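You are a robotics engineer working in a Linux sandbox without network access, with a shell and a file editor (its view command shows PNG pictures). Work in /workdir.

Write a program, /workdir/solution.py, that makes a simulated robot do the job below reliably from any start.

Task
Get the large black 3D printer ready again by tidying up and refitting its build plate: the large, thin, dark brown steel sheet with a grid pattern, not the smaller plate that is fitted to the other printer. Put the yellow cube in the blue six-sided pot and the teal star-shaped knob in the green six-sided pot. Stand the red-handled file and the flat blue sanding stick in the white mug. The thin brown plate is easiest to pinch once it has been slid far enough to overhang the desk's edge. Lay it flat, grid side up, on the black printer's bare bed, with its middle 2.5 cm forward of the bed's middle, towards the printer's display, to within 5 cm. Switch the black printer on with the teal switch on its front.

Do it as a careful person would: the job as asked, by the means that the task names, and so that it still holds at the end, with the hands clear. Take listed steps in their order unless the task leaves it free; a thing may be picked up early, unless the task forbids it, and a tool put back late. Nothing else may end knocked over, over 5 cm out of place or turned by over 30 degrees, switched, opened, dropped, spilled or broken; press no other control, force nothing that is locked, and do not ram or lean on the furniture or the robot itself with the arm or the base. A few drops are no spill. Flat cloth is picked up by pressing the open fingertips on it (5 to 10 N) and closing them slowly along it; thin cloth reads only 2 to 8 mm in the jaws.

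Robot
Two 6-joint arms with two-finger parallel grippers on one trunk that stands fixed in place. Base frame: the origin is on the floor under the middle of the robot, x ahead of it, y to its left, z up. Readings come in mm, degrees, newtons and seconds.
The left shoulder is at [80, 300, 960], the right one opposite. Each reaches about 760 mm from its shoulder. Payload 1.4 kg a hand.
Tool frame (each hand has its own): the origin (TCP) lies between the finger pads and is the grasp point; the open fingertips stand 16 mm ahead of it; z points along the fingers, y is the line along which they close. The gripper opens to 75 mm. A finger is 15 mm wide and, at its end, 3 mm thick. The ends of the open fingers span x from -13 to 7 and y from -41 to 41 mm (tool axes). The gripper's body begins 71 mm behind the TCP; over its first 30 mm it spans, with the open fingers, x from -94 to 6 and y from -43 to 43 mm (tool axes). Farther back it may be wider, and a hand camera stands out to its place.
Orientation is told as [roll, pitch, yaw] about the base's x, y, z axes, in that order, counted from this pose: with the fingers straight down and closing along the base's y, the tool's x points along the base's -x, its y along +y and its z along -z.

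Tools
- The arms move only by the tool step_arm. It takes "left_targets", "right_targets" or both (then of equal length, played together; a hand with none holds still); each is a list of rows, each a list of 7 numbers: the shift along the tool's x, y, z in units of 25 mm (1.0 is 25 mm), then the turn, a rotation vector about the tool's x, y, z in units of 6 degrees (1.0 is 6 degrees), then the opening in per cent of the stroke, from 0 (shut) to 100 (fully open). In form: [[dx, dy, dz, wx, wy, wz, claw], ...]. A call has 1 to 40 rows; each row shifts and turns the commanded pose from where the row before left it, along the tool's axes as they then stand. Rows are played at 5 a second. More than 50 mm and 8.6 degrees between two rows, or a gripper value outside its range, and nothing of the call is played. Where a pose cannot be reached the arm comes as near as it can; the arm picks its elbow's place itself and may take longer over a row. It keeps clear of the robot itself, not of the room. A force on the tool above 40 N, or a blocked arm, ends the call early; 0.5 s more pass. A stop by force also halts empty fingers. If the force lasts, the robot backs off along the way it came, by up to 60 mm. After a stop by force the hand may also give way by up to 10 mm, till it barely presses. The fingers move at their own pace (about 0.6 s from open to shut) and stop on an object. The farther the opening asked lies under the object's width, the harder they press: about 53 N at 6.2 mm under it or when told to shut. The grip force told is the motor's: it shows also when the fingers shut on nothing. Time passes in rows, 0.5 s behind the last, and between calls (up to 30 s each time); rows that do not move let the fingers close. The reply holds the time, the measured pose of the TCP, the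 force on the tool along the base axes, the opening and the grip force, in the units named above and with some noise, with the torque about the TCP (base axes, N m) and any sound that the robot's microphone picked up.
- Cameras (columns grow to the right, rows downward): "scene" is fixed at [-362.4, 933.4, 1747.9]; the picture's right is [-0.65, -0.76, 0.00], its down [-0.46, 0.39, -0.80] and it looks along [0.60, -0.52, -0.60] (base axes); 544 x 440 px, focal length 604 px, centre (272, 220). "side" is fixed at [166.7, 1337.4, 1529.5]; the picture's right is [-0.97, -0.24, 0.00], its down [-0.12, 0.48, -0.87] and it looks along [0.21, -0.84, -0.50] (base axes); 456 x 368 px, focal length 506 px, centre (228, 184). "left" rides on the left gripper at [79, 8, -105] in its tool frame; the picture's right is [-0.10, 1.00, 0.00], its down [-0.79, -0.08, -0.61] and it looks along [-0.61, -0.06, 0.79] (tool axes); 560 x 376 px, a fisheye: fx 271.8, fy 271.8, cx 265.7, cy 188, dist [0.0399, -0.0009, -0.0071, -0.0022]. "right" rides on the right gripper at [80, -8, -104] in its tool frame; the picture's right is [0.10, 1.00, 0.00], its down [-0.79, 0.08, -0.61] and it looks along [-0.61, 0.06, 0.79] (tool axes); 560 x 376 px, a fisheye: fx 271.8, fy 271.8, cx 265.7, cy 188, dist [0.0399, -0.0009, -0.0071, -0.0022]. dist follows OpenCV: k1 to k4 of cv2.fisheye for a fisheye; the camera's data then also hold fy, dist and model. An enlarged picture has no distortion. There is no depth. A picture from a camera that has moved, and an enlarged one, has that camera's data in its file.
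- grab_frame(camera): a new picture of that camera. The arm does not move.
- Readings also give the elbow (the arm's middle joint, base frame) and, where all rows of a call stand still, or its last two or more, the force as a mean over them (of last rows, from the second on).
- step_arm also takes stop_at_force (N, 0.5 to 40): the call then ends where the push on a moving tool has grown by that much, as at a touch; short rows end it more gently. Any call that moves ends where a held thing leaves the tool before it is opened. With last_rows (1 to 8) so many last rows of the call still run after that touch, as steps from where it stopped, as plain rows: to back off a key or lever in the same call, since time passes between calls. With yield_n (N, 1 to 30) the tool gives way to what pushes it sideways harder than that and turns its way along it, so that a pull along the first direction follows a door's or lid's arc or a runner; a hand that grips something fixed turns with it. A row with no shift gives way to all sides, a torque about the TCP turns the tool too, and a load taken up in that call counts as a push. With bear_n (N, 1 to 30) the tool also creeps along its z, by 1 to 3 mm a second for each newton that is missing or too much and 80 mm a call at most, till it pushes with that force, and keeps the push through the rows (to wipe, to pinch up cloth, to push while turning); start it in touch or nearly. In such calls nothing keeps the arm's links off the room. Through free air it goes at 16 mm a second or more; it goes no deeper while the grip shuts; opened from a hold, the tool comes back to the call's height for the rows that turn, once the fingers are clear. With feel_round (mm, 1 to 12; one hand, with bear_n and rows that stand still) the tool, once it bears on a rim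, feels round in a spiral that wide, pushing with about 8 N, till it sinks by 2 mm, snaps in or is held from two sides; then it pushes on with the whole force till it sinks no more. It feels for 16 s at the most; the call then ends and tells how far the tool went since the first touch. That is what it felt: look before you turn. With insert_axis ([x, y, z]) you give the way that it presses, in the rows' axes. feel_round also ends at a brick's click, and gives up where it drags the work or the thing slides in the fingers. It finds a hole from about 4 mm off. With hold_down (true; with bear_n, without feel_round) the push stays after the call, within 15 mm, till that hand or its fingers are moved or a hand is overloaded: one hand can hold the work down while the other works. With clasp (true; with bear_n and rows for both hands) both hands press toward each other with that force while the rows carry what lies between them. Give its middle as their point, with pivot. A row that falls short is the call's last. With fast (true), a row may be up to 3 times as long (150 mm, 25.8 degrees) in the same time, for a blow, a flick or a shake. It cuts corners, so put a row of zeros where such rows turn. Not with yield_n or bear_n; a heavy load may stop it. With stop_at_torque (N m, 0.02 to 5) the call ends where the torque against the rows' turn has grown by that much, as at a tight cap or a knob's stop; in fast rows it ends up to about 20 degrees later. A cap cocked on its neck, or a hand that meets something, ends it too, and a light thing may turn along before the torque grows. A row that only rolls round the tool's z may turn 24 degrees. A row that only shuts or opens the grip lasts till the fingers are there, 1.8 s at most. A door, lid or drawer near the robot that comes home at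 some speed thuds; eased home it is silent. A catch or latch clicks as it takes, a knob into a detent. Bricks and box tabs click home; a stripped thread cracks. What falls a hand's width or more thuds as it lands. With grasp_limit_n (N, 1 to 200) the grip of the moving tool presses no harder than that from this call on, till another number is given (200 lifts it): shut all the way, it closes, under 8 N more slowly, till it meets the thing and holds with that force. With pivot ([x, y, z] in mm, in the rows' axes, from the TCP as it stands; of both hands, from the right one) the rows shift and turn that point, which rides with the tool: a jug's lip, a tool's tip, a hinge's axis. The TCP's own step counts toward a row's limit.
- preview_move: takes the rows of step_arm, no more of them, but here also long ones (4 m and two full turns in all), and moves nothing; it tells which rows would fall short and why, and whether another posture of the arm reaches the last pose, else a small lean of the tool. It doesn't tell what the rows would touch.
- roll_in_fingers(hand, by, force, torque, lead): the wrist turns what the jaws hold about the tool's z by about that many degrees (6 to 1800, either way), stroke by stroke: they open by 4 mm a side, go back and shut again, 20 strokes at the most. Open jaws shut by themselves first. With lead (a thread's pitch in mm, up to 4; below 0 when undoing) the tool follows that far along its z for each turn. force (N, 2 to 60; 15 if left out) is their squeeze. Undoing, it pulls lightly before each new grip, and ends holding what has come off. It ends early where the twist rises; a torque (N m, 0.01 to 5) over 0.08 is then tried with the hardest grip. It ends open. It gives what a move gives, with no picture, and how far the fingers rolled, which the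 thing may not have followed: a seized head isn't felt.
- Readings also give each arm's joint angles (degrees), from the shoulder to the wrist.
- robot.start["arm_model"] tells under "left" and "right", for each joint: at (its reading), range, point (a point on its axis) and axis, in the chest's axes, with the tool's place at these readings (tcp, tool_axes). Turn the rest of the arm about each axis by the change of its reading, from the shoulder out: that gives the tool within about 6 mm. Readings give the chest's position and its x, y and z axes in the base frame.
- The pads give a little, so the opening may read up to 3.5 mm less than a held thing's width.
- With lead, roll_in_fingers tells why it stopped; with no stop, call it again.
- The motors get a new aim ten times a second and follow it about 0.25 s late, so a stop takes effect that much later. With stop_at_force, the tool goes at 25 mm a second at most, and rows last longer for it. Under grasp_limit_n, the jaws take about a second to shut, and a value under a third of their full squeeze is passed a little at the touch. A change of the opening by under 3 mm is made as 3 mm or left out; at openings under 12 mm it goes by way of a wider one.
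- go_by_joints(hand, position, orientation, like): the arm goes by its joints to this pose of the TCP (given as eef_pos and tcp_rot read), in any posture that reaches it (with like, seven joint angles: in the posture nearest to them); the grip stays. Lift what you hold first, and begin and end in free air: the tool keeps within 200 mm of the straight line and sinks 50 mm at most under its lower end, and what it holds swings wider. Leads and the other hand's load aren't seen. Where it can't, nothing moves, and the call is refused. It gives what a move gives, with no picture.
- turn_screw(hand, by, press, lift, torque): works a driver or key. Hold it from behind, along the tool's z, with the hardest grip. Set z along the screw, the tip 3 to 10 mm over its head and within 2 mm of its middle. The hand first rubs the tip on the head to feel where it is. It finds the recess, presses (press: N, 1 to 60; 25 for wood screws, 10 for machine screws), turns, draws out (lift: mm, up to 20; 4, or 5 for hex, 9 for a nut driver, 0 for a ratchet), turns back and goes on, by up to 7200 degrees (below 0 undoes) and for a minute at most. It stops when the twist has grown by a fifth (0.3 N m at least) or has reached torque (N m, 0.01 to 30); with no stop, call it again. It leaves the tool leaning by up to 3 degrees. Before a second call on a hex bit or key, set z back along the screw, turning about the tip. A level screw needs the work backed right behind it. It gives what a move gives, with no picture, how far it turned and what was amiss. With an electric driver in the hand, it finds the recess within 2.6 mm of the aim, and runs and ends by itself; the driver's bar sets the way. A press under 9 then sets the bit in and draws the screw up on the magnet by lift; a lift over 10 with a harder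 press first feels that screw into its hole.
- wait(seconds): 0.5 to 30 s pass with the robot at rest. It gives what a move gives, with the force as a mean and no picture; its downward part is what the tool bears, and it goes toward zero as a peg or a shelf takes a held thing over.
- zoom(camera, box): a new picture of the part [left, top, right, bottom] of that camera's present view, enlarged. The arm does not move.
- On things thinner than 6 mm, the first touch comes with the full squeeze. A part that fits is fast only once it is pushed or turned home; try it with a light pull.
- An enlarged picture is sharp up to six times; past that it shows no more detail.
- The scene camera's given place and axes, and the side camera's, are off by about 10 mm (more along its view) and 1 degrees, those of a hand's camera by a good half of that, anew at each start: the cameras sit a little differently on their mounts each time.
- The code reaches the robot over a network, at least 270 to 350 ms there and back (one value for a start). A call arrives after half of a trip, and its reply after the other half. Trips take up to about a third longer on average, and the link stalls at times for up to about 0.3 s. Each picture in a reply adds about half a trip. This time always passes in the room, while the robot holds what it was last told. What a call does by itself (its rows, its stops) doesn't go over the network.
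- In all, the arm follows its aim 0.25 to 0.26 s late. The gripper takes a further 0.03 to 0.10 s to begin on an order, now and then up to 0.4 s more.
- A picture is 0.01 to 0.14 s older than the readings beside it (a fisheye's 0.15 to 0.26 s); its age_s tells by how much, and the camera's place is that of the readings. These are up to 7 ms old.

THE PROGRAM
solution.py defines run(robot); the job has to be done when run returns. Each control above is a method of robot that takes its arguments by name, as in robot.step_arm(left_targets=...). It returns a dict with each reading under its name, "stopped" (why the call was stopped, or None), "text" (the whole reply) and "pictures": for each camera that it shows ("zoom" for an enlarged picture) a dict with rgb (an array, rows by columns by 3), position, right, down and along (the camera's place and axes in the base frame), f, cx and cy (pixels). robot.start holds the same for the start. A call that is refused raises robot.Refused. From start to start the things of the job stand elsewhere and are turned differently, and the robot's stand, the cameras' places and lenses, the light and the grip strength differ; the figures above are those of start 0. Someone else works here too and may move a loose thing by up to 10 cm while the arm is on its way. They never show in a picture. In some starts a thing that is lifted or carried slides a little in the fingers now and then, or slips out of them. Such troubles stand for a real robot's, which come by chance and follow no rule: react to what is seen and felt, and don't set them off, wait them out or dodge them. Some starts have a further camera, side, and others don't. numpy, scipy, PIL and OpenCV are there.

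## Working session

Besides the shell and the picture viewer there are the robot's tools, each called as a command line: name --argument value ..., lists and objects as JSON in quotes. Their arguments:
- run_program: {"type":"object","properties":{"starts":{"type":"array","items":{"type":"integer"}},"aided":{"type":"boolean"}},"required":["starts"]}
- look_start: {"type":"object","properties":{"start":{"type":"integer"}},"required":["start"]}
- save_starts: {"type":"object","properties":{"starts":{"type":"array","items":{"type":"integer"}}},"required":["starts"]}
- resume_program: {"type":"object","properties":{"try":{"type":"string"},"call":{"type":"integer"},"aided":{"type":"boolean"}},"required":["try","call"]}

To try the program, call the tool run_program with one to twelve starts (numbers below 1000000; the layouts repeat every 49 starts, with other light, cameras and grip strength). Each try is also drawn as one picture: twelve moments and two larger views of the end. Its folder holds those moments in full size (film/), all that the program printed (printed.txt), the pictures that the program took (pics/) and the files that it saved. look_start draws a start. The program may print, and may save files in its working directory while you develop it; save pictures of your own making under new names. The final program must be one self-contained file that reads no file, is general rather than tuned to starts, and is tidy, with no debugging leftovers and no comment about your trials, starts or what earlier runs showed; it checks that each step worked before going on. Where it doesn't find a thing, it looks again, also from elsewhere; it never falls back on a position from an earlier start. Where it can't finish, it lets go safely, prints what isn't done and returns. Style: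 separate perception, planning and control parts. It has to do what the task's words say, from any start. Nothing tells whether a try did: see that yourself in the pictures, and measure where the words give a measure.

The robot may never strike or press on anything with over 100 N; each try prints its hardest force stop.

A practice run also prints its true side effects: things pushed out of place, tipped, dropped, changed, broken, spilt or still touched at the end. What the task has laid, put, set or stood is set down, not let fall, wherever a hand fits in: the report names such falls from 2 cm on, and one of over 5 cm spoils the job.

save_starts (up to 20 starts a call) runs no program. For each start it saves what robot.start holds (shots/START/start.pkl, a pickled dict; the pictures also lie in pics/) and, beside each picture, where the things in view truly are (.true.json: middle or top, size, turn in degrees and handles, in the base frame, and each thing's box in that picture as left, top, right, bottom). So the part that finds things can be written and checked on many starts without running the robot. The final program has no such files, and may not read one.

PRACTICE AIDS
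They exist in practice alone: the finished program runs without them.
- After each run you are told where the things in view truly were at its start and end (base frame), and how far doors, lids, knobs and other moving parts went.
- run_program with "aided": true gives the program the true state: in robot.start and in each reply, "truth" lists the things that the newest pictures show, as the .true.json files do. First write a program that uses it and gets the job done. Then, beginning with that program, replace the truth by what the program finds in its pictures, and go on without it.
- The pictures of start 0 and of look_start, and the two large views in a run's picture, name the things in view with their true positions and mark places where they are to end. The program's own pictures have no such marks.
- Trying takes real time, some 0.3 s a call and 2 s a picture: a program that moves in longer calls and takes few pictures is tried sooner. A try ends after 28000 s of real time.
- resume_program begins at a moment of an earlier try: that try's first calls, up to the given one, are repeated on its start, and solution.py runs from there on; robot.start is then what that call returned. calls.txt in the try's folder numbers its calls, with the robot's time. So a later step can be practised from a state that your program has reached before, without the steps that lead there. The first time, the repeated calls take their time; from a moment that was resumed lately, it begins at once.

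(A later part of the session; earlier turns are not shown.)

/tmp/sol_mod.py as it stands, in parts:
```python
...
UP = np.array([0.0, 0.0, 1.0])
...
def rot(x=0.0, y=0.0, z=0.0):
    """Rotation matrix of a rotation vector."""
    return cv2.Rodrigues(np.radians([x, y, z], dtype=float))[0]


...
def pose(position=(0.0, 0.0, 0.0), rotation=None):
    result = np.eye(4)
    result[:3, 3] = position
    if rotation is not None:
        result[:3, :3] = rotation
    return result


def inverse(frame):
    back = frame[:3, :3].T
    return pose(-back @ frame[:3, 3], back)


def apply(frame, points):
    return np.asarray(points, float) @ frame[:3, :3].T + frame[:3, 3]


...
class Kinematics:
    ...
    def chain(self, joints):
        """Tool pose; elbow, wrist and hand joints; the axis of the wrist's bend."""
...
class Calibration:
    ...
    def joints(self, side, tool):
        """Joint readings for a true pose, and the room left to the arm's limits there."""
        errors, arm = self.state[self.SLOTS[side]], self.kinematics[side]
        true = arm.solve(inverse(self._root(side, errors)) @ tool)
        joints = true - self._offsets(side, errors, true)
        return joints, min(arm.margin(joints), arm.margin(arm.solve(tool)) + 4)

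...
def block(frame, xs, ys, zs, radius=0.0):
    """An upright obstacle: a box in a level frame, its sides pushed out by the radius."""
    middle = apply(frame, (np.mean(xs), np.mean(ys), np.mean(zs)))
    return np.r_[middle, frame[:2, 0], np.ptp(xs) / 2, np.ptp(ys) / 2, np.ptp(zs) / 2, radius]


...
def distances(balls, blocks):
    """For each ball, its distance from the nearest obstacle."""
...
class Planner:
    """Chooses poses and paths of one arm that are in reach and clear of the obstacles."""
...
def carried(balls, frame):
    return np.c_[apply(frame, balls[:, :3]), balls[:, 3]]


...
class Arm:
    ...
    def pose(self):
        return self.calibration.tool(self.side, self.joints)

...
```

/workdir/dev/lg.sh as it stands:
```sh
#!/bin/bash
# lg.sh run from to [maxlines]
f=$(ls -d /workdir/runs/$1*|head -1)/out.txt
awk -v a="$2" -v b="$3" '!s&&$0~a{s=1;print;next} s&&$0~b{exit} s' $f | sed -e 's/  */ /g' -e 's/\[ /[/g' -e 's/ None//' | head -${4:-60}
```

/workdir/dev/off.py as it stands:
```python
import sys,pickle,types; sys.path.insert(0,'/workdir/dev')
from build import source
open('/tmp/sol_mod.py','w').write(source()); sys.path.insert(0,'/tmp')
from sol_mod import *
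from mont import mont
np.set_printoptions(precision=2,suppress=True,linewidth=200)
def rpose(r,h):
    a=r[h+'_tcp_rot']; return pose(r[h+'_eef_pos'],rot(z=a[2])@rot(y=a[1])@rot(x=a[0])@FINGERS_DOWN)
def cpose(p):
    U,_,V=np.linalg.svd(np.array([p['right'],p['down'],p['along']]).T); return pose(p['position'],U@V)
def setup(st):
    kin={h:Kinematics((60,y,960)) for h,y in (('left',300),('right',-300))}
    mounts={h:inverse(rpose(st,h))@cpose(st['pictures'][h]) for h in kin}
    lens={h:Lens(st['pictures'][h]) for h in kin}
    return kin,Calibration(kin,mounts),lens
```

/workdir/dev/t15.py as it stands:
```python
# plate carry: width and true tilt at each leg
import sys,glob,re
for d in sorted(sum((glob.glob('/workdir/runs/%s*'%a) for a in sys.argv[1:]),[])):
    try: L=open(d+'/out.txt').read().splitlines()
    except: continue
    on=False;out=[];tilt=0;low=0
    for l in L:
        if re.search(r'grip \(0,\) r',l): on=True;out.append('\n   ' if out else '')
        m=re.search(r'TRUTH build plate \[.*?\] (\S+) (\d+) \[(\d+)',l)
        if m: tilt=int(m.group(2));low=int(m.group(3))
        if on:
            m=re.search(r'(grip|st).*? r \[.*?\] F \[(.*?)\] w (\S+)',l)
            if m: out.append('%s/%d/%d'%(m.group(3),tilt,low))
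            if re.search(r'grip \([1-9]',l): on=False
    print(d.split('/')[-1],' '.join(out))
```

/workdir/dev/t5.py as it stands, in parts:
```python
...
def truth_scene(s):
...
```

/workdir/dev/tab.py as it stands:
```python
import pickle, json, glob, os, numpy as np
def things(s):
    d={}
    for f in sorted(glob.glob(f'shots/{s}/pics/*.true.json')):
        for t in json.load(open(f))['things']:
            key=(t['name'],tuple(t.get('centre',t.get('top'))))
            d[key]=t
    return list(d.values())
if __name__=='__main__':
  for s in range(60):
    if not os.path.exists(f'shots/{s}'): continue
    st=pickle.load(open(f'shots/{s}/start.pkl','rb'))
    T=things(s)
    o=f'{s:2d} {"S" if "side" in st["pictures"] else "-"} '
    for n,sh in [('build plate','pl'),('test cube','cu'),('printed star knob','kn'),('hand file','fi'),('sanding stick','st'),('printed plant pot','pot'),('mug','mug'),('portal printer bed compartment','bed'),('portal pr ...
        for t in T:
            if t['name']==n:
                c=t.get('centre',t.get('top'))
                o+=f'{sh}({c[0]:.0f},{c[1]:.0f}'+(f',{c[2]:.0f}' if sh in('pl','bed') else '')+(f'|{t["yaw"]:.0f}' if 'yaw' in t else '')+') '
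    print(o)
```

run_program --starts '[226,231,240,246,275,279]' --aided true

```text
start 226: the program ran to its end; ended at 339 s after 184 calls; force stops 0; side effects: none; picture: runs/025_start226/film.png
truly, at the start (base frame, mm): test cube middle [555.0, 171.0, 754.0], turned -90.0 degrees; printed plant pot middle [453.0, 423.0, 768.0], turned -63.0 degrees; printed star knob middle [555.0, 101.0, 753.0], turned -90.0 degrees; printed plant pot middle [599.0, 380.0, 768.0], turned -75.0 degrees; hand file middle [435.0, 116.0, 747.0], turned -90.0 degrees; mug middle [803.0, 340.0, 787.0], turned 73.0 degrees; sanding stick middle [490.0, 121.0, 745.0], turned -90.0 degrees; build plate middle [488.0, 91.0, 746.0], turned -90.0 degrees; portal printer bed compartment top [728.0, -240.0, 885.0], turned -90.0 degrees; portal printer power switch middle [455.0, -108.0, 794.0], slid to 0.0 (shut 0.0, open 14.0); portal printer print button middle [461.0, -295.0, 796.0], slid to -0.0 (shut 0.0, open 3.0); portal printer heat button middle [461.0, -335.0, 796.0], slid to -0.0 (shut 0.0, open 3.0); portal printer level button middle [461.0, -375.0, 796.0], slid to -0.0 (shut 0.0, open 3.0); middle desk unit top drawer middle [578.0, 282.0, 627.0], slid to 0.0 (shut 0.0, open 400.0); filament spool middle [525.0, -618.0, 858.0], turned -172.0 degrees; portal printer bed middle [740.0, -240.0, 875.0], slid to -70.0 (shut -70.0, open 90.0)
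truly, at the end (base frame, mm): test cube middle [451.0, 421.0, 756.0], turned -74.0 degrees; printed plant pot middle [453.0, 423.0, 768.0], turned -63.0 degrees; printed star knob middle [599.0, 380.0, 756.0], turned -63.0 degrees; printed plant pot middle [599.0, 380.0, 768.0], turned -75.0 degrees; hand file middle [785.0, 327.0, 814.0], turned -19.0 degrees; mug middle [803.0, 340.0, 787.0], turned 73.0 degrees; sanding stick middle [793.0, 340.0, 815.0], turned 2.0 degrees; build plate middle [706.0, -246.0, 893.0], turned -93.0 degrees; portal printer bed compartment top [728.0, -240.0, 885.0], turned -90.0 degrees; portal printer power switch middle [455.0, -122.0, 794.0], slid to 14.0 (shut 0.0, open 14.0); filament spool middle [525.0, -618.0, 858.0], turned -172.0 degrees; spool stand front roller middle [471.0, -626.0, 762.0], turned to 0.4 degrees (shut 0.0, open 360.0); portal printer level button middle [461.0, -375.0, 796.0], slid to -0.0 (shut 0.0, open 3.0); portal printer heat button middle [461.0, -335.0, 796.0], slid to -0.0 (shut 0.0, open 3.0); spool stand middle [525.0, -618.0, 760.0], turned -82.0 degrees; portal printer print button middle [461.0, -295.0, 796.0], slid to -0.0 (shut 0.0, open 3.0)
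truly, parts that move: portal printer power switch slides from 0 (shut) to 14 (open) mm: 0 at the start, 0 to 14 on the way, 14 at the end; portal printer print button slides from 0 (shut) to 3 (open) mm: -0 at the start, -0 to -0 on the way, -0 at the end; portal printer heat button slides from 0 (shut) to 3 (open) mm: -0 at the start, -0 to -0 on the way, -0 at the end; portal printer level button slides from 0 (shut) to 3 (open) mm: -0 at the start, -0 to -0 on the way, -0 at the end; middle desk unit top drawer slides from 0 (shut) to 400 (open) mm: 0 at the start, 0 to 0 on the way, 0 at the end; portal printer bed slides from -70 (shut) to 90 (open) mm: -70 at the start, -70 to -70 on the way, -70 at the end; portal printer print head slides from -135 (shut) to 135 (open) mm: 130 at the start, 130 to 130 on the way, 130 at the end; portal printer gantry slides from 0 (shut) to 250 (open) mm: 250 at the start, 250 to 250 on the way, 250 at the end
Trouble: the sanding stick is not to be seen.
Trouble: the sanding stick is not to be seen.
Not done: the sanding stick is not in the white mug.
time 338.2

start 231: the program ran to its end; ended at 282 s after 150 calls; force stops 0; side effects: none; picture: runs/025_start231/film.png
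truly, at the start (base frame, mm): test cube middle [555.0, 211.0, 754.0], turned -90.0 degrees; printed plant pot middle [513.0, 343.0, 768.0], turned 105.0 degrees; printed star knob middle [555.0, 141.0, 753.0], turned -90.0 degrees; printed plant pot middle [479.0, 449.0, 768.0], turned 117.0 degrees; hand file middle [435.0, 156.0, 747.0], turned -90.0 degrees; mug middle [750.0, 426.0, 787.0], turned -49.0 degrees; sanding stick middle [490.0, 161.0, 745.0], turned -90.0 degrees; build plate middle [488.0, 131.0, 746.0], turned -90.0 degrees; portal printer bed compartment top [728.0, -390.0, 885.0], turned -90.0 degrees; portal printer power switch middle [455.0, -258.0, 794.0], slid to 0.0 (shut 0.0, open 14.0); portal printer print button middle [461.0, -445.0, 796.0], slid to -0.0 (shut 0.0, open 3.0); portal printer heat button middle [461.0, -485.0, 796.0], slid to -0.0 (shut 0.0, open 3.0); portal printer level button middle [461.0, -525.0, 796.0], slid to -0.0 (shut 0.0, open 3.0); portal printer bed middle [740.0, -390.0, 875.0], slid to -70.0 (shut -70.0, open 90.0); middle desk unit top drawer middle [578.0, 132.0, 627.0], slid to 0.0 (shut 0.0, open 400.0); left desk unit top drawer middle [578.0, 500.0, 627.0], slid to 0.0 (shut 0.0, open 400.0)
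truly, at the end (base frame, mm): test cube middle [507.0, 343.0, 756.0], turned -65.0 degrees; printed plant pot middle [513.0, 343.0, 768.0], turned 105.0 degrees; printed star knob middle [480.0, 448.0, 756.0], turned -54.0 degrees; printed plant pot middle [479.0, 449.0, 768.0], turned 117.0 degrees; hand file middle [744.0, 428.0, 814.0], turned 114.0 degrees; mug middle [750.0, 426.0, 787.0], turned -49.0 degrees; sanding stick middle [721.0, 433.0, 817.0], turned -39.0 degrees; build plate middle [687.0, -389.0, 893.0], turned -88.0 degrees; portal printer bed compartment top [728.0, -390.0, 885.0], turned -90.0 degrees; portal printer power switch middle [455.0, -272.0, 794.0], slid to 14.0 (shut 0.0, open 14.0); portal printer level button middle [461.0, -525.0, 796.0], slid to -0.0 (shut 0.0, open 3.0); portal printer heat button middle [461.0, -485.0, 796.0], slid to -0.0 (shut 0.0, open 3.0); portal printer print button middle [461.0, -445.0, 796.0], slid to -0.0 (shut 0.0, open 3.0); filament spool middle [525.0, -768.0, 858.0], turned -172.0 degrees; spool stand middle [525.0, -768.0, 760.0], turned -82.0 degrees; portal printer print head middle [649.0, -520.0, 1198.0], slid to 130.0 (shut -135.0, open 135.0)
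truly, parts that move: portal printer power switch slides from 0 (shut) to 14 (open) mm: 0 at the start, 0 to 14 on the way, 14 at the end; portal printer print button slides from 0 (shut) to 3 (open) mm: -0 at the start, -0 to -0 on the way, -0 at the end; portal printer heat button slides from 0 (shut) to 3 (open) mm: -0 at the start, -0 to -0 on the way, -0 at the end; portal printer level button slides from 0 (shut) to 3 (open) mm: -0 at the start, -0 to -0 on the way, -0 at the end; portal printer bed slides from -70 (shut) to 90 (open) mm: -70 at the start, -70 to -70 on the way, -70 at the end; middle desk unit top drawer slides from 0 (shut) to 400 (open) mm: 0 at the start, 0 to 0 on the way, 0 at the end; left desk unit top drawer slides from 0 (shut) to 400 (open) mm: 0 at the start, 0 to 0 on the way, 0 at the end; portal printer gantry slides from 0 (shut) to 250 (open) mm: 250 at the start, 250 to 250 on the way, 250 at the end
All done.
time 281.4

start 240: the program ran to its end; ended at 325 s after 173 calls; force stops 0; side effects: none; picture: runs/025_start240/film.png
truly, at the start (base frame, mm): test cube middle [638.0, 210.0, 754.0], turned -90.0 degrees; printed plant pot middle [589.0, 387.0, 768.0], turned 56.0 degrees; printed star knob middle [638.0, 140.0, 753.0], turned -90.0 degrees; printed plant pot middle [710.0, 441.0, 768.0], turned 92.0 degrees; hand file middle [518.0, 155.0, 747.0], turned -90.0 degrees; mug middle [849.0, 283.0, 787.0], turned 16.0 degrees; sanding stick middle [573.0, 160.0, 745.0], turned -90.0 degrees; build plate middle [571.0, 130.0, 746.0], turned -90.0 degrees; portal printer bed compartment top [778.0, -290.0, 885.0], turned -90.0 degrees; portal printer power switch middle [505.0, -158.0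, 794.0], slid to 0.0 (shut 0.0, open 14.0); portal printer print button middle [511.0, -345.0, 796.0], slid to -0.0 (shut 0.0, open 3.0); portal printer heat button middle [511.0, -385.0, 796.0], slid to -0.0 (shut 0.0, open 3.0); portal printer level button middle [511.0, -425.0, 796.0], slid to -0.0 (shut 0.0, open 3.0); middle desk unit top drawer middle [628.0, 232.0, 627.0], slid to 0.0 (shut 0.0, open 400.0); portal printer bed middle [790.0, -290.0, 875.0], slid to -70.0 (shut -70.0, open 90.0); filament spool middle [575.0, -668.0, 858.0], turned -172.0 degrees
truly, at the end (base frame, mm): test cube middle [586.0, 390.0, 756.0], turned -91.0 degrees; printed plant pot middle [588.0, 388.0, 768.0], turned 56.0 degrees; printed star knob middle [709.0, 441.0, 756.0], turned -83.0 degrees; printed plant pot middle [709.0, 441.0, 768.0], turned 92.0 degrees; hand file middle [820.0, 272.0, 814.0], turned 33.0 degrees; mug middle [849.0, 283.0, 787.0], turned 16.0 degrees; sanding stick middle [810.0, 290.0, 816.0], turned 6.0 degrees; build plate middle [744.0, -291.0, 891.0], turned -90.0 degrees; portal printer bed compartment top [778.0, -290.0, 885.0], turned -90.0 degrees; portal printer power switch middle [505.0, -172.0, 794.0], slid to 14.0 (shut 0.0, open 14.0); portal printer level button middle [511.0, -425.0, 796.0], slid to -0.0 (shut 0.0, open 3.0); portal printer heat button middle [511.0, -385.0, 796.0], slid to -0.0 (shut 0.0, open 3.0); filament spool middle [575.0, -668.0, 858.0], turned -172.0 degrees; spool stand front roller middle [521.0, -676.0, 762.0], turned to 0.4 degrees (shut 0.0, open 360.0); portal printer print button middle [511.0, -345.0, 796.0], slid to -0.0 (shut 0.0, open 3.0); spool stand middle [575.0, -668.0, 760.0], turned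 -82.0 degrees
truly, parts that move: portal printer power switch slides from 0 (shut) to 14 (open) mm: 0 at the start, 0 to 14 on the way, 14 at the end; portal printer print button slides from 0 (shut) to 3 (open) mm: -0 at the start, -0 to -0 on the way, -0 at the end; portal printer heat button slides from 0 (shut) to 3 (open) mm: -0 at the start, -0 to -0 on the way, -0 at the end; portal printer level button slides from 0 (shut) to 3 (open) mm: -0 at the start, -0 to -0 on the way, -0 at the end; middle desk unit top drawer slides from 0 (shut) to 400 (open) mm: 0 at the start, 0 to 0 on the way, 0 at the end; portal printer bed slides from -70 (shut) to 90 (open) mm: -70 at the start, -70 to -70 on the way, -70 at the end; portal printer gantry slides from 0 (shut) to 250 (open) mm: 250 at the start, 250 to 250 on the way, 250 at the end; portal printer print head slides from -135 (shut) to 135 (open) mm: 130 at the start, 130 to 130 on the way, 130 at the end
Trouble: the right arm did not get there: stopped in row 4 (right hand): the held thing left the tool; the commanded pose is now the measured one.
All done.
time 324.2

start 246: the program ran to its end; ended at 296 s after 154 calls; force stops 0; side effects: none; picture: runs/025_start246/film.png
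truly, at the start (base frame, mm): test cube middle [555.0, 125.0, 754.0], turned -90.0 degrees; printed plant pot middle [474.0, 350.0, 768.0], turned 8.0 degrees; printed star knob middle [555.0, 55.0, 753.0], turned -90.0 degrees; printed plant pot middle [428.0, 254.0, 768.0], turned -145.0 degrees; hand file middle [435.0, 70.0, 747.0], turned -90.0 degrees; mug middle [631.0, 331.0, 787.0], turned -40.0 degrees; sanding stick middle [490.0, 75.0, 745.0], turned -90.0 degrees; build plate middle [488.0, 45.0, 746.0], turned -90.0 degrees; portal printer bed compartment top [728.0, -290.0, 885.0], turned -90.0 degrees; portal printer power switch middle [455.0, -158.0, 794.0], slid to 0.0 (shut 0.0, open 14.0); portal printer print button middle [461.0, -345.0, 796.0], slid to -0.0 (shut 0.0, open 3.0); portal printer heat button middle [461.0, -385.0, 796.0], slid to -0.0 (shut 0.0, open 3.0); portal printer level button middle [461.0, -425.0, 796.0], slid to -0.0 (shut 0.0, open 3.0); middle desk unit top drawer middle [578.0, 232.0, 627.0], slid to 0.0 (shut 0.0, open 400.0); portal printer bed middle [740.0, -290.0, 875.0], slid to -70.0 (shut -70.0, open 90.0); filament spool middle [525.0, -668.0, 858.0], turned -172.0 degrees
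truly, at the end (base frame, mm): test cube middle [470.0, 349.0, 756.0], turned -98.0 degrees; printed plant pot middle [474.0, 349.0, 768.0], turned 7.0 degrees; printed star knob middle [428.0, 253.0, 756.0], turned -84.0 degrees; printed plant pot middle [428.0, 254.0, 768.0], turned -145.0 degrees; hand file middle [608.0, 332.0, 815.0], turned 72.0 degrees; mug middle [631.0, 331.0, 787.0], turned -40.0 degrees; sanding stick middle [601.0, 351.0, 817.0], turned -46.0 degrees; build plate middle [698.0, -287.0, 893.0], turned -90.0 degrees; portal printer bed compartment top [728.0, -290.0, 885.0], turned -90.0 degrees; portal printer power switch middle [455.0, -172.0, 794.0], slid to 14.0 (shut 0.0, open 14.0); portal printer level button middle [461.0, -425.0, 796.0], slid to -0.0 (shut 0.0, open 3.0); filament spool middle [525.0, -668.0, 858.0], turned -172.0 degrees; portal printer heat button middle [461.0, -385.0, 796.0], slid to -0.0 (shut 0.0, open 3.0); spool stand front roller middle [471.0, -676.0, 762.0], turned to 0.4 degrees (shut 0.0, open 360.0); portal printer print button middle [461.0, -345.0, 796.0], slid to -0.0 (shut 0.0, open 3.0); spool stand middle [525.0, -668.0, 760.0], turned -82.0 degrees
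truly, parts that move: portal printer power switch slides from 0 (shut) to 14 (open) mm: 0 at the start, 0 to 14 on the way, 14 at the end; portal printer print button slides from 0 (shut) to 3 (open) mm: -0 at the start, -0 to -0 on the way, -0 at the end; portal printer heat button slides from 0 (shut) to 3 (open) mm: -0 at the start, -0 to -0 on the way, -0 at the end; portal printer level button slides from 0 (shut) to 3 (open) mm: -0 at the start, -0 to -0 on the way, -0 at the end; middle desk unit top drawer slides from 0 (shut) to 400 (open) mm: 0 at the start, 0 to 0 on the way, 0 at the end; portal printer bed slides from -70 (shut) to 90 (open) mm: -70 at the start, -70 to -70 on the way, -70 at the end; portal printer gantry slides from 0 (shut) to 250 (open) mm: 250 at the start, 250 to 250 on the way, 250 at the end; portal printer print head slides from -135 (shut) to 135 (open) mm: 130 at the start, 130 to 130 on the way, 130 at the end
All done.
time 294.9

start 275: the program ran to its end; ended at 352 s after 188 calls; force stops 0; side effects: none; picture: runs/025_start275/film.png
truly, at the start (base frame, mm): test cube middle [555.0, 171.0, 754.0], turned -90.0 degrees; printed plant pot middle [453.0, 423.0, 768.0], turned -63.0 degrees; printed star knob middle [555.0, 101.0, 753.0], turned -90.0 degrees; printed plant pot middle [599.0, 380.0, 768.0], turned -75.0 degrees; hand file middle [435.0, 116.0, 747.0], turned -90.0 degrees; mug middle [803.0, 340.0, 787.0], turned 73.0 degrees; sanding stick middle [490.0, 121.0, 745.0], turned -90.0 degrees; build plate middle [488.0, 91.0, 746.0], turned -90.0 degrees; portal printer bed compartment top [728.0, -240.0, 885.0], turned -90.0 degrees; portal printer power switch middle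 [455.0, -108.0, 794.0], slid to 0.0 (shut 0.0, open 14.0); portal printer print button middle [461.0, -295.0, 796.0], slid to -0.0 (shut 0.0, open 3.0); portal printer heat button middle [461.0, -335.0, 796.0], slid to -0.0 (shut 0.0, open 3.0); portal printer level button middle [461.0, -375.0, 796.0], slid to -0.0 (shut 0.0, open 3.0); middle desk unit top drawer middle [578.0, 282.0, 627.0], slid to 0.0 (shut 0.0, open 400.0); filament spool middle [525.0, -618.0, 858.0], turned -172.0 degrees; portal printer bed middle [740.0, -240.0, 875.0], slid to -70.0 (shut -70.0, open 90.0)
truly, at the end (base frame, mm): test cube middle [455.0, 419.0, 756.0], turned -80.0 degrees; printed plant pot middle [454.0, 422.0, 768.0], turned -64.0 degrees; printed star knob middle [599.0, 380.0, 756.0], turned -56.0 degrees; printed plant pot middle [599.0, 380.0, 768.0], turned -75.0 degrees; hand file middle [785.0, 326.0, 814.0], turned -19.0 degrees; mug middle [803.0, 340.0, 787.0], turned 73.0 degrees; sanding stick middle [792.0, 340.0, 814.0], turned -2.0 degrees; build plate middle [702.0, -240.0, 891.0], turned -91.0 degrees; portal printer bed compartment top [728.0, -240.0, 885.0], turned -90.0 degrees; portal printer power switch middle [455.0, -122.0, 794.0], slid to 14.0 (shut 0.0, open 14.0); filament spool middle [525.0, -618.0, 858.0], turned -172.0 degrees; spool stand front roller middle [471.0, -626.0, 762.0], turned to 0.4 degrees (shut 0.0, open 360.0); portal printer level button middle [461.0, -375.0, 796.0], slid to -0.0 (shut 0.0, open 3.0); portal printer heat button middle [461.0, -335.0, 796.0], slid to -0.0 (shut 0.0, open 3.0); spool stand middle [525.0, -618.0, 760.0], turned -82.0 degrees; portal printer print button middle [461.0, -295.0, 796.0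], slid to -0.0 (shut 0.0, open 3.0)
truly, parts that move: portal printer power switch slides from 0 (shut) to 14 (open) mm: 0 at the start, 0 to 14 on the way, 14 at the end; portal printer print button slides from 0 (shut) to 3 (open) mm: -0 at the start, -0 to -0 on the way, -0 at the end; portal printer heat button slides from 0 (shut) to 3 (open) mm: -0 at the start, -0 to -0 on the way, -0 at the end; portal printer level button slides from 0 (shut) to 3 (open) mm: -0 at the start, -0 to -0 on the way, -0 at the end; middle desk unit top drawer slides from 0 (shut) to 400 (open) mm: 0 at the start, 0 to 0 on the way, 0 at the end; portal printer bed slides from -70 (shut) to 90 (open) mm: -70 at the start, -70 to -70 on the way, -70 at the end; portal printer gantry slides from 0 (shut) to 250 (open) mm: 250 at the start, 250 to 250 on the way, 250 at the end; spool stand front roller turns from 0 (shut) to 360 (open) degrees: 0.4 at the start, 0.4 to 0.4 on the way, 0.4 at the end
Trouble: the sanding stick is not to be seen.
Trouble: the sanding stick is not to be seen.
Not done: the sanding stick is not in the white mug.
time 350.9

start 279: the program ran to its end; ended at 275 s after 144 calls; force stops 0; side effects: none; picture: runs/025_start279/film.png
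truly, at the start (base frame, mm): test cube middle [605.0, 87.0, 754.0], turned -90.0 degrees; printed plant pot middle [460.0, 249.0, 768.0], turned 48.0 degrees; printed star knob middle [605.0, 17.0, 753.0], turned -90.0 degrees; printed plant pot middle [563.0, 324.0, 768.0], turned 90.0 degrees; hand file middle [485.0, 32.0, 747.0], turned -90.0 degrees; mug middle [726.0, 331.0, 787.0], turned -158.0 degrees; sanding stick middle [540.0, 37.0, 745.0], turned -90.0 degrees; build plate middle [538.0, 7.0, 746.0], turned -90.0 degrees; portal printer bed compartment top [778.0, -340.0, 885.0], turned -90.0 degrees; portal printer power switch middle [505.0, -208.0, 794.0], slid to 0.0 (shut 0.0, open 14.0); portal printer print button middle [511.0, -395.0, 796.0], slid to -0.0 (shut 0.0, open 3.0); portal printer heat button middle [511.0, -435.0, 796.0], slid to -0.0 (shut 0.0, open 3.0); portal printer level button middle [511.0, -475.0, 796.0], slid to -0.0 (shut 0.0, open 3.0); middle desk unit top drawer middle [628.0, 182.0, 627.0], slid to 0.0 (shut 0.0, open 400.0); portal printer bed middle [790.0, -340.0, 875.0], slid to -70.0 (shut -70.0, open 90.0); left desk unit top drawer middle [628.0, 550.0, 627.0], slid to 0.0 (shut 0.0, open 400.0)
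truly, at the end (base frame, mm): test cube middle [458.0, 247.0, 756.0], turned -98.0 degrees; printed plant pot middle [461.0, 247.0, 768.0], turned 47.0 degrees; printed star knob middle [563.0, 324.0, 756.0], turned -49.0 degrees; printed plant pot middle [563.0, 324.0, 768.0], turned 90.0 degrees; hand file middle [732.0, 346.0, 814.0], turned -47.0 degrees; mug middle [726.0, 331.0, 787.0], turned -158.0 degrees; sanding stick middle [731.0, 326.0, 817.0], turned 25.0 degrees; build plate middle [236.0, -468.0, 6.0], turned -125.0 degrees; portal printer bed compartment top [778.0, -340.0, 885.0], turned -90.0 degrees; portal printer power switch middle [505.0, -222.0, 794.0], slid to 13.8 (shut 0.0, open 14.0); portal printer level button middle [511.0, -475.0, 796.0], slid to -0.0 (shut 0.0, open 3.0); portal printer heat button middle [511.0, -435.0, 796.0], slid to -0.0 (shut 0.0, open 3.0); portal printer print button middle [511.0, -395.0, 796.0], slid to -0.0 (shut 0.0, open 3.0); filament spool middle [575.0, -718.0, 858.0], turned -172.0 degrees; spool stand middle [575.0, -718.0, 760.0], turned -82.0 degrees
truly, parts that move: portal printer power switch slides from 0 (shut) to 14 (open) mm: 0 at the start, 0 to 13.8 on the way, 13.8 at the end; portal printer print button slides from 0 (shut) to 3 (open) mm: -0 at the start, -0 to -0 on the way, -0 at the end; portal printer heat button slides from 0 (shut) to 3 (open) mm: -0 at the start, -0 to -0 on the way, -0 at the end; portal printer level button slides from 0 (shut) to 3 (open) mm: -0 at the start, -0 to -0 on the way, -0 at the end; middle desk unit top drawer slides from 0 (shut) to 400 (open) mm: 0 at the start, 0 to 0 on the way, 0 at the end; portal printer bed slides from -70 (shut) to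 90 (open) mm: -70 at the start, -70 to -70 on the way, -70 at the end; left desk unit top drawer slides from 0 (shut) to 400 (open) mm: 0 at the start, 0 to 0 on the way, 0 at the end; portal printer gantry slides from 0 (shut) to 250 (open) mm: 250 at the start, 250 to 250 on the way, 250 at the end
Trouble: the right arm did not get there: stopped in row 9 (right hand): the held thing left the tool; the commanded pose is now the measured one.
All done.
time 274.2
```

```bash
cd /workdir; dev/lg.sh 025_start279 "pinch_tab right" "switch_on" 40; echo; dev/lg.sh 025_start240 "pinch_tab right" "find_plate" 40; echo; dev/lg.sh 017_start20 "pinch_tab right" "find_plate" 40; echo;  dev/lg.sh 020_start205 "pinch_tab right" "find_plate" 40; grep -n "step_arm" runs/025_start279/calls.txt | sed -n '85,100p' | cut -c1-200
```

```text
 210.0 #111 pinch_tab right 
 214.2 #112 tr r [386 15 809] F [-2 -2 0] w 50.3 q [49 56 61 62 0 -38]
 214.2 #113 look 30 plate True [523.5 13.2 -0.7]
 217.1 #114 st r [386 14 758] F [0 -1 4] w 50.3 err [-0.3 -1.2 4.5] 0.5
 218.3 #115 TRUTH build plate [514.0, 14.0, 747.0] -91.0 0 [740.0, 753.0]
 218.3 #115 grip (0,) r [389 15 758] F [1 0 4] w 24.6
 220.3 #116 TRUTH build plate [506.0, 14.0, 751.0] -91.0 2 [740.0, 762.0]
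 220.3 #116 st r [385 12 770] F [4 4 -4] w 24.6 err [-1.6 -2.7 -9.1] 1.2
 222.3 #117 TRUTH build plate [502.0, 11.0, 758.0] -91.0 3 [743.0, 774.0]
 224.3 #119 TRUTH build plate [507.0, 17.0, 761.0] -91.0 4 [744.0, 779.0]
 224.3 #119 settle 2 [-7. -3.8 -11.5] [-2.1 1.2 -0.9]
 224.3 #119 st r [384 16 790] F [0 0 -6] w 25.0 err [-2.1 1.1 -1. ] 0.6
 228.7 #120 TRUTH build plate [540.0, -141.0, 900.0] -87.0 4 [885.0, 914.0]
 228.7 #120 st r [417 -155 925] F [-1 6 0] w 24.6 err [-24.1 7.2 4.3] 5.0
 231.9 #121 TRUTH build plate [551.0, -328.0, 898.0] -87.0 3 [885.0, 911.0]
 231.9 #121 st r [425 -339 922] F [3 2 -1] w 24.6 err [-15.9 1. 0.4] 4.3
 235.0 #122 TRUTH build plate [143.0, -414.0, 167.0] -97.0 63 [-8.0, 342.0]
 235.0 #122 STOP stopped in row 9 (right hand): the held thing left the tool; the commanded pose is now the measured one
 235.0 #122 TEXT heard: thud
 235.0 #122 ! the right arm did not get there: stopped in row 9 (right hand): the held thing left the tool; the commanded pose is now the measured one
 235.0 #122 let_go right
 236.2 #123 TRUTH build plate [236.0, -468.0, 6.0] -125.0 0 [0.0, 12.0]
 236.2 #123 grip (15.0,) r [568 -352 924] F [-1 0 0] w 14.8
 236.2 #123 seat_plate
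 240.0 #124 tr r [533 -332 1043] F [9 0 4] w 0.0 q [-4 40 36 77 -2 4]
 240.0 #125 look 31 plate False [523.5 13.2 -0.7]
 240.0 #125 on bed [703. -351.8 886.9] (array([711.3, -339.6, 888.2]), -0.7729416388420349)
 243.5 #126 tr r [523 -336 931] F [8 -1 1] w 50.3 q [-5 19 98 24 1 -1]
 245.5 #127 st r [522 -336 883] F [0 1 1] w 50.3 err [-0.6 1.1 -2.8] 0.3
 248.7 #128 st r [596 -336 881] F [-6 1 0] w 50.3 err [0.1 2.2 -1.7] 0.4
 250.9 #129 st r [575 -336 925] F [0 1 -3] w 50.3 err [1.1 1.3 -2.3] 0.3
 253.2 #130 tr r [572 -320 1026] F [-11 0 -6] w 0.0 q [-2 38 47 61 -2 4]
 253.2 #131 look 32 plate False [523.5 13.2 -0.7]
 253.2 #131 on bed [762.4 -337.8 887.1] (array([773.9, -337. , 897.8]), -0.570972519223035)

 229.3 #121 pinch_tab right 
 233.4 #122 tr r [384 72 808] F [-4 -5 1] w 50.4 q [50 55 62 51 11 -40]
 233.4 #123 look 33 plate True [523. 70.5 0.7]
 236.3 #124 st r [386 72 758] F [0 0 4] w 50.0 err [0.3 0.1 3.5] 0.3
 238.0 #125 grip (0,) r [387 73 759] F [2 1 4] w 24.8
 240.0 #126 TRUTH build plate [507.0, 69.0, 752.0] -89.0 2 [740.0, 763.0]
 240.0 #126 st r [383 69 770] F [1 1 -5] w 24.8 err [-2.8 -3.1 -9.5] 1.4
 242.0 #127 TRUTH build plate [502.0, 65.0, 756.0] -89.0 3 [740.0, 773.0]
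 244.0 #129 TRUTH build plate [508.0, 72.0, 771.0] -89.0 2 [760.0, 782.0]
 245.1 #130 TRUTH build plate [510.0, 71.0, 775.0] -89.0 1 [766.0, 784.0]
 245.1 #130 settle 3 [-9.5 -6.2 -14.1] [-0.9 -0. 0.7]
 245.1 #130 st r [385 72 793] F [0 0 -6] w 24.8 err [-1.1 -0.3 0.6] 0.3
 247.1 #131 TRUTH build plate [509.0, 70.0, 746.0] -90.0 0 [740.0, 752.0]
 247.1 #131 STOP stopped in row 4 (right hand): the held thing left the tool; the commanded pose is now the measured one
 247.1 #131 ! the right arm did not get there: stopped in row 4 (right hand): the held thing left the tool; the commanded pose is now the measured one
 247.1 #131 let_go right
 248.3 #132 grip (15.0,) r [395 75 870] F [0 0 0] w 15.1
 248.3 #132 carry_plate

 278.2 #152 pinch_tab right 
 282.5 #153 tr r [382 94 809] F [-7 -9 1] w 49.6 q [49 53 66 44 16 -42]
 282.5 #154 look 48 plate True [519.3 103.1 3.4]
 285.6 #155 st r [382 96 759] F [-3 -2 5] w 49.6 err [-0. 1.3 3.7] 0.2
 287.5 #156 grip (0,) r [382 97 759] F [0 -2 4] w 24.6
 289.7 #157 TRUTH build plate [506.0, 100.0, 751.0] -87.0 2 [740.0, 763.0]
 289.7 #157 st r [381 91 768] F [0 1 -5] w 24.6 err [-1.8 -3.9 -11.7] 1.0
 291.8 #158 TRUTH build plate [503.0, 96.0, 757.0] -87.0 3 [740.0, 774.0]
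 294.2 #160 TRUTH build plate [506.0, 101.0, 774.0] -87.0 1 [763.0, 785.0]
 295.3 #161 settle 3 [-7.1 -6.3 -15.1] [-3.9 -0.9 -0.5]
 295.3 #161 st r [379 94 792] F [-5 -7 -4] w 24.6 err [-3.8 -0.9 -0.5] 0.7
 297.5 #162 TRUTH build plate [498.0, 100.0, 746.0] -88.0 0 [740.0, 752.0]
 297.5 #162 STOP stopped in row 7 (right hand): the held thing left the tool; the commanded pose is now the measured one
 297.5 #162 ! the right arm was stopped: stopped in row 7 (right hand): the held thing left the tool; the commanded pose is now the measured one
 297.5 #162 let_go right
 298.9 #163 grip (15.0,) r [392 101 916] F [-1 -1 0] w 14.9
 298.9 #163 carry_plate

 226.5 #116 pinch_tab right 
 230.6 #117 tr r [286 64 809] F [-6 -10 0] w 50.2 q [61 51 71 59 2 -26]
 230.6 #118 look 31 plate True [425.6 63.7 0.1]
 233.7 #119 st r [287 64 758] F [0 -3 4] w 50.2 err [-1.5 0.5 3.9] 0.5
 235.1 #120 grip (0,) r [288 65 758] F [-2 -5 4] w 24.8
 237.4 #121 TRUTH build plate [407.0, 63.0, 746.0] -90.0 0 [740.0, 752.0]
 237.4 #121 STOP stopped in row 6 (right hand): the held thing left the tool; the commanded pose is now the measured one
 237.4 #121 ! the right arm did not get there: stopped in row 6 (right hand): the held thing left the tool; the commanded pose is now the measured one
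 237.4 #121 let_go right
 238.7 #122 grip (15.0,) r [286 64 777] F [0 -1 0] w 14.9
 241.0 #123 st r [286 62 836] F [-1 0 -3] w 14.9 err [-0.4 -1.7 -1. ] 0.5
 241.0 #123 carry_plate
116:116 220.3 s step_arm
117:117 222.3 s step_arm
118:118 223.3 s step_arm
119:119 224.3 s step_arm
120:120 228.7 s step_arm
121:121 231.9 s step_arm
122:122 235.0 s step_arm
123:123 236.2 s step_arm
124:124 240.0 s step_arm
126:126 243.5 s step_arm
127:127 245.5 s step_arm
128:128 248.7 s step_arm
129:129 250.9 s step_arm
130:130 253.2 s step_arm
132:132 256.3 s step_arm
134:134 258.8 s step_arm
```

View /workdir/runs/025_start279/film.png

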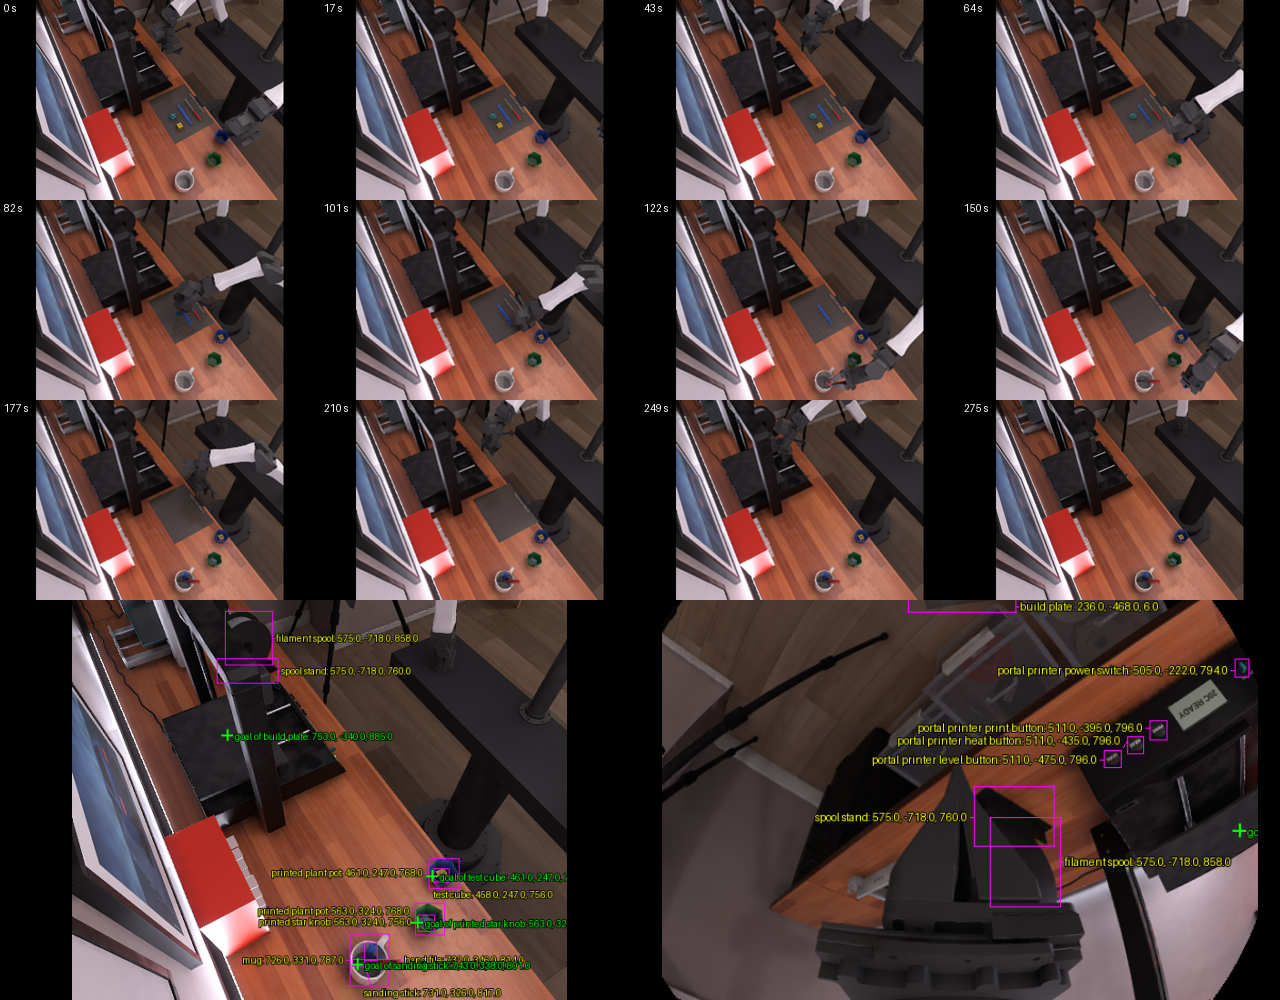

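```bash
cd /workdir; python3 dev/t15.py 025; cd dev; cat > t17.py <<'E'
# is a level pinch of the overhanging tab in reach?
from t5 import *
cal,sc=truth_scene(0);cal.state[:40]=np.r_[cal.ARM_MEAN,cal.ARM_MEAN]
for edge in (305,355,405):
  desk=block(pose(),(edge,1100),(-1000,1000),(500,740))
  for side in ('right','left'):
    P=Planner(cal,side,[desk],30)
    for cam in (1,-1):
      print('edge',edge,side,'cam',cam)
      for yaw in (-75,-60,-45,-30,-15,0,15,30,45,60,75):
        row=[]
        for y in range(-60,360,40):
            z=rot(z=yaw)[:,0];yy=cam*UP;T=pose((edge-28,y,746),np.array([np.cross(yy,z),yy,z]).T)
            q,m=cal.joints(side,T)
            tool=cal.tool(side,q);read,(elbow,wrist,hand),axis=P.kinematics.chain(q)
            links=apply(tool@inverse(read),[(elbow+wrist)/2,wrist,hand,hand-62*axis])
            balls=np.r_[carried(P.balls,tool),np.c_[links,(42,46,40,40)]]
            row.append((m,distances(balls,P.blocks).min()))
        if any(m>-3 and c>-15 for m,c in row): print('   yaw',yaw,' '.join('%4d/%-4d'%r for r in row))
E
python3 t17.py
```

```text
025_start226  24.6/0/740 24.6/2/740 24.6/2/764 24.6/2/897 24.6/3/897 24.6/4/887 24.6/6/880 59.6/1/885
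025_start231  24.8/0/740 24.8/3/740 24.8/2/761 24.8/1/900 24.8/0/899 24.8/1/889 24.8/4/880 59.6/1/883
025_start240  24.8/0/740 24.8/2/740 24.8/1/766 15.1/0/740 
    24.8/0/740 24.8/2/740 24.8/1/768 24.8/1/904 24.8/1/904 24.8/5/884 24.8/7/873 59.8/6/875
025_start246  24.8/0/740 24.8/2/740 24.8/2/763 24.8/2/898 24.8/1/899 24.8/1/889 24.8/2/882 59.8/1/885
025_start275  24.6/1/740 24.6/2/740 24.6/2/765 24.6/2/900 24.6/3/900 24.6/4/889 24.6/5/880 59.5/0/885
025_start279  24.6/0/740 24.6/2/740 25.0/4/744 24.6/4/885 24.6/3/885 14.8/0/0
edge 305 right cam 1
edge 305 right cam -1
edge 305 left cam 1
   yaw -60  -39/-42   -49/-42   -58/-42   -68/-39   -76/-56   -82/-77   -84/-84   -79/-75     8/-10    20/-10    16/-10 
   yaw -45  -32/-42   -42/-42   -52/-42   -63/-42   -73/-47   -82/-79  -149/-101 -147/-100 -151/-97     5/7      15/13  
   yaw 45  -57/-41   -56/-32   -54/-23   -44/-30   -27/-27   -17/-20    -8/-12     0/-2      8/10      2/2     -58/-11 
edge 305 left cam -1
   yaw -45  -41/-33   -50/-25   -58/-15   -66/-20   -71/-39   -74/-48   -73/-46   -68/-32   -58/-11     2/2       8/10  
   yaw 45  -55/-24   -45/-30   -28/-42   -17/-42    -7/-42     1/-42    10/-42    18/-42    15/-37     5/-11  -151/-97 
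   yaw 60  -56/-33   -55/-24   -47/-28   -29/-42   -18/-42    -8/-42     0/-42     8/-32    16/-17    20/-10     8/-10 
edge 355 right cam 1
   yaw 60  -45/-13   -41/-13   -36/-13   -30/-13   -23/-13   -16/-13    -9/-13    -1/-13     6/-13    14/-13    22/-13 
edge 355 right cam -1
edge 355 left cam 1
   yaw -60  -33/-27   -42/-19   -50/-10   -58/-10   -64/-14   -68/-29   -69/-34   -67/-28   -59/-10     8/-10    10/-10 
   yaw -45  -29/-42   -38/-42   -47/-40   -56/-31   -64/-22   -71/-40   -76/-57   -77/-61   -74/-53   -67/-33     0/13  
   yaw 45  -57/-24   -56/-15   -55/-3    -53/10    -34/10    -22/10    -13/10     -4/10      0/10    -41/10    -50/10  
edge 355 left cam -1
   yaw -45  -34/3     -41/10    -48/10    -53/10    -57/7     -59/1     -59/3     -55/10    -50/10    -41/10      0/10  
   yaw 45  -55/-26   -53/-16   -32/-41   -20/-35   -10/-28    -2/-19     6/-8      7/6       0/13    -67/-33   -74/-53 
   yaw 60  -57/-36   -55/-26   -54/-13   -34/-15   -22/-10   -13/-10    -4/-10     2/-10    10/-10     8/-10   -59/-10 
edge 405 right cam 1
   yaw 30  -46/11    -40/11    -33/11    -26/9     -19/2     -11/-2     -3/-7      4/-10    13/-14    23/-17    11/-20 
   yaw 45  -41/10    -37/10    -31/10    -25/10    -19/10    -12/10     -4/10      2/10     10/10     20/8      18/5   
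   yaw 60  -33/-13   -30/-13   -25/-13   -20/-13   -15/-13    -9/-13    -2/-13     4/-13    12/-13    21/-13    16/-13 
edge 405 right cam -1
   yaw 60  -46/-10   -40/-10   -34/-10   -26/-10   -19/-10   -11/-10    -4/-10     4/-10    12/-13    23/-16    11/-20 
edge 405 left cam 1
   yaw -60  -26/-10   -34/-10   -40/-10   -46/-10   -51/-10   -54/-10   -55/-10   -54/-10   -49/-10     0/-10     2/-10 
edge 405 left cam -1
   yaw 45  -55/-16   -54/-3    -39/2     -25/10    -15/13     -6/13      2/13    -49/0     -49/13    -56/9     -61/-5  
   yaw 60  -57/-9    -56/1     -54/4     -45/-10   -29/-10   -19/-10   -11/-10    -4/-10     2/-10     0/-10   -49/-10 
```

```bash
cd /workdir; cat > dev/t15.py <<'E'
# plate carry: width, true tilt, low edge, TCP height over the plate's centre
import sys,glob,re
for d in sorted(sum((glob.glob('/workdir/runs/%s*'%a) for a in sys.argv[1:]),[])):
    try: L=open(d+'/out.txt').read().splitlines()
    except: continue
    on=False;out=[];tilt=0;low=0
    for l in L:
        if re.search(r'grip \(0,\) r',l): on=True;out.append('\n   ' if out else '');n=0
        m=re.search(r'TRUTH build plate \[\S+ \S+ (\S+)\] (\S+) (\d+) \[(-?\d+).0, (\d+)',l)
        if m: cz=float(m.group(1));tilt=int(m.group(3));low=int(m.group(4));high=int(m.group(5))
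        if on:
            m=re.search(r'(grip|st).*? r \[ *\S+ +\S+ +(\S+)\] F \[(.*?)\] w (\S+)',l)
            if m:
                n+=1
                if 3<=n<=6: z=int(m.group(2));out.append('%s t%d c%d h%d |'%(m.group(4)[1:],tilt,z-cz,z-high))
            if re.search(r'grip \([1-9]',l): on=False
    print(d.split('start')[-1],' '.join(out))
E
python3 dev/t15.py 020 023 024 025
```

```text
200  4.6 t1 c17 h7 | 4.6 t1 c10 h1 | 4.6 t1 c10 h0 | 4.6 t3 c9 h-6 |
201  4.8 t1 c18 h8 | 4.8 t3 c7 h-7 | 4.8 t1 c12 h3 | 4.8 t5 c8 h-11 |
202  4.8 t0 c15 h8 | 4.8 t2 c10 h-2 | 4.8 t2 c12 h1 | 4.8 t5 c5 h-17 |
203  4.6 t2 c18 h6 | 4.6 t2 c9 h-2 | 4.6 t1 c10 h1 | 4.6 t1 c17 h7 |
204  4.6 t1 c17 h8 | 4.6 t2 c9 h-3 | 4.6 t2 c9 h-3 | 4.6 t3 c9 h-7 |
205  
    4.8 t1 c15 h5 | 4.8 t2 c9 h-3 | 4.8 t1 c11 h0 | 4.8 t2 c20 h7 |
206  4.6 t1 c17 h7 | 4.6 t1 c10 h1 | 4.6 t1 c11 h2 | 4.6 t2 c13 h0 |
207  4.6 t1 c15 h6 | 4.6 t2 c11 h-1 | 4.4 t1 c17 h8 | 4.4 t2 c16 h4 |
208  4.6 t1 c17 h7 | 4.6 t2 c9 h-2 | 4.6 t1 c13 h4 | 4.6 t5 c5 h-14 |
209  4.8 t2 c19 h8 | 4.8 t2 c10 h-2 | 4.8 t2 c10 h-2 | 4.8 t5 c5 h-16 |
215  4.6 t2 c17 h5 | 4.6 t1 c13 h4 | 4.6 t2 c18 h4 | 4.6 t2 c20 h8 |
216  4.8 t1 c17 h7 | 4.8 t3 c7 h-6 | 4.8 t3 c7 h-9 | 4.8 t10 c-6 h-37 |
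217  4.6 t1 c17 h8 | 4.6 t2 c9 h-2 | 4.6 t1 c10 h-1 | 4.6 t3 c10 h-5 |
218 
219 
220  4.5 t1 c18 h7 | 4.5 t2 c9 h-2 | 4.5 t1 c10 h0 | 4.5 t1 c18 h8 |
221  4.7 t2 c17 h6 | 4.7 t1 c11 h2 | 4.7 t1 c17 h7 | 4.7 t2 c21 h11 |
222  4.7 t2 c18 h6 | 4.7 t1 c13 h5 | 4.6 t2 c21 h9 | 4.6 t1 c24 h15 |
223  4.6 t1 c16 h7 | 4.6 t2 c9 h-3 | 4.6 t2 c10 h-2 | 4.6 t2 c10 h-3 |
224  4.6 t2 c18 h7 | 4.6 t2 c8 h-6 | 4.6 t3 c9 h-7 | 4.6 t2 c14 h1 |
225  4.7 t2 c18 h7 | 4.7 t2 c9 h-2 | 4.7 t1 c10 h0 | 4.7 t1 c16 h6 |
226  4.6 t7 c13 h-10 | 9.6 t0 c32 h26 | 
    4.6 t1 c17 h7 | 4.6 t3 c8 h-5 | 4.6 t3 c8 h-8 | 4.6 t5 c9 h-12 |
218  4.8 t1 c15 h6 | 4.8 t1 c9 h0 | 4.8 t1 c9 h0 | 4.8 t2 c17 h6 |
219  4.6 t1 c15 h4 | 4.6 t1 c10 h1 | 4.6 t1 c11 h4 | 4.6 t2 c11 h0 |
220  4.8 t1 c18 h8 | 4.8 t1 c9 h-1 | 4.8 t1 c10 h2 | 4.8 t2 c18 h5 |
226  4.6 t6 c25 h-1 | 5.1 t17 c21 h-35 | 5.7 t11 c38 h-1 | 4.2 t0 c18 h12 | 
    4.6 t6 c24 h-4 | 4.6 t5 c11 h-11 | 4.6 t5 c10 h-12 | 4.6 t6 c9 h-17 |
227  4.8 t2 c18 h8 | 4.8 t2 c9 h-5 | 4.8 t2 c10 h-4 | 4.8 t4 c9 h-8 |
228  4.6 t2 c15 h3 | 4.6 t2 c9 h-2 | 4.6 t1 c11 h0 | 4.6 t2 c12 h-1 |
229  4.7 t1 c17 h7 | 4.7 t3 c7 h-6 | 4.7 t2 c7 h-6 | 4.7 t4 c7 h-11 |
230  4.7 t2 c18 h7 | 4.7 t1 c11 h1 | 4.7 t1 c12 h3 | 4.7 t5 c4 h-15 |
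231  4.8 t1 c15 h5 | 4.8 t2 c7 h-5 | 4.8 t0 c14 h7 | 4.8 t2 c15 h4 |
232  4.7 t1 c17 h8 | 4.7 t2 c9 h-4 | 4.7 t2 c9 h-4 | 4.7 t5 c5 h-17 |
233  4.6 t1 c18 h8 | 4.6 t2 c8 h-6 | 4.6 t2 c9 h-4 | 4.6 t5 c5 h-17 |
234  4.8 t2 c16 h5 | 4.8 t1 c11 h2 | 4.8 t1 c15 h6 | 4.8 t2 c20 h9 |
226  4.6 t2 c18 h7 | 4.6 t2 c8 h-5 | 4.6 t3 c7 h-9 | 4.6 t4 c8 h-12 |
231  4.8 t2 c18 h5 | 4.8 t1 c10 h2 | 4.8 t0 c12 h6 | 4.8 t1 c12 h2 |
240  4.8 t1 c18 h9 | 5.1 t0 c124 h118 | 
    4.8 t1 c17 h6 | 4.8 t1 c13 h5 | 4.8 t1 c13 h5 | 4.8 t5 c7 h-12 |
246  4.8 t2 c18 h6 | 4.8 t2 c9 h-2 | 4.8 t1 c9 h-2 | 4.8 t1 c16 h5 |
275  4.6 t2 c18 h7 | 4.6 t2 c8 h-5 | 4.6 t3 c7 h-9 | 4.6 t4 c7 h-13 |
279  5.0 t4 c29 h11 | 4.6 t4 c25 h11 | 4.6 t3 c24 h11 | 4.8 t0 c918 h912 |
```

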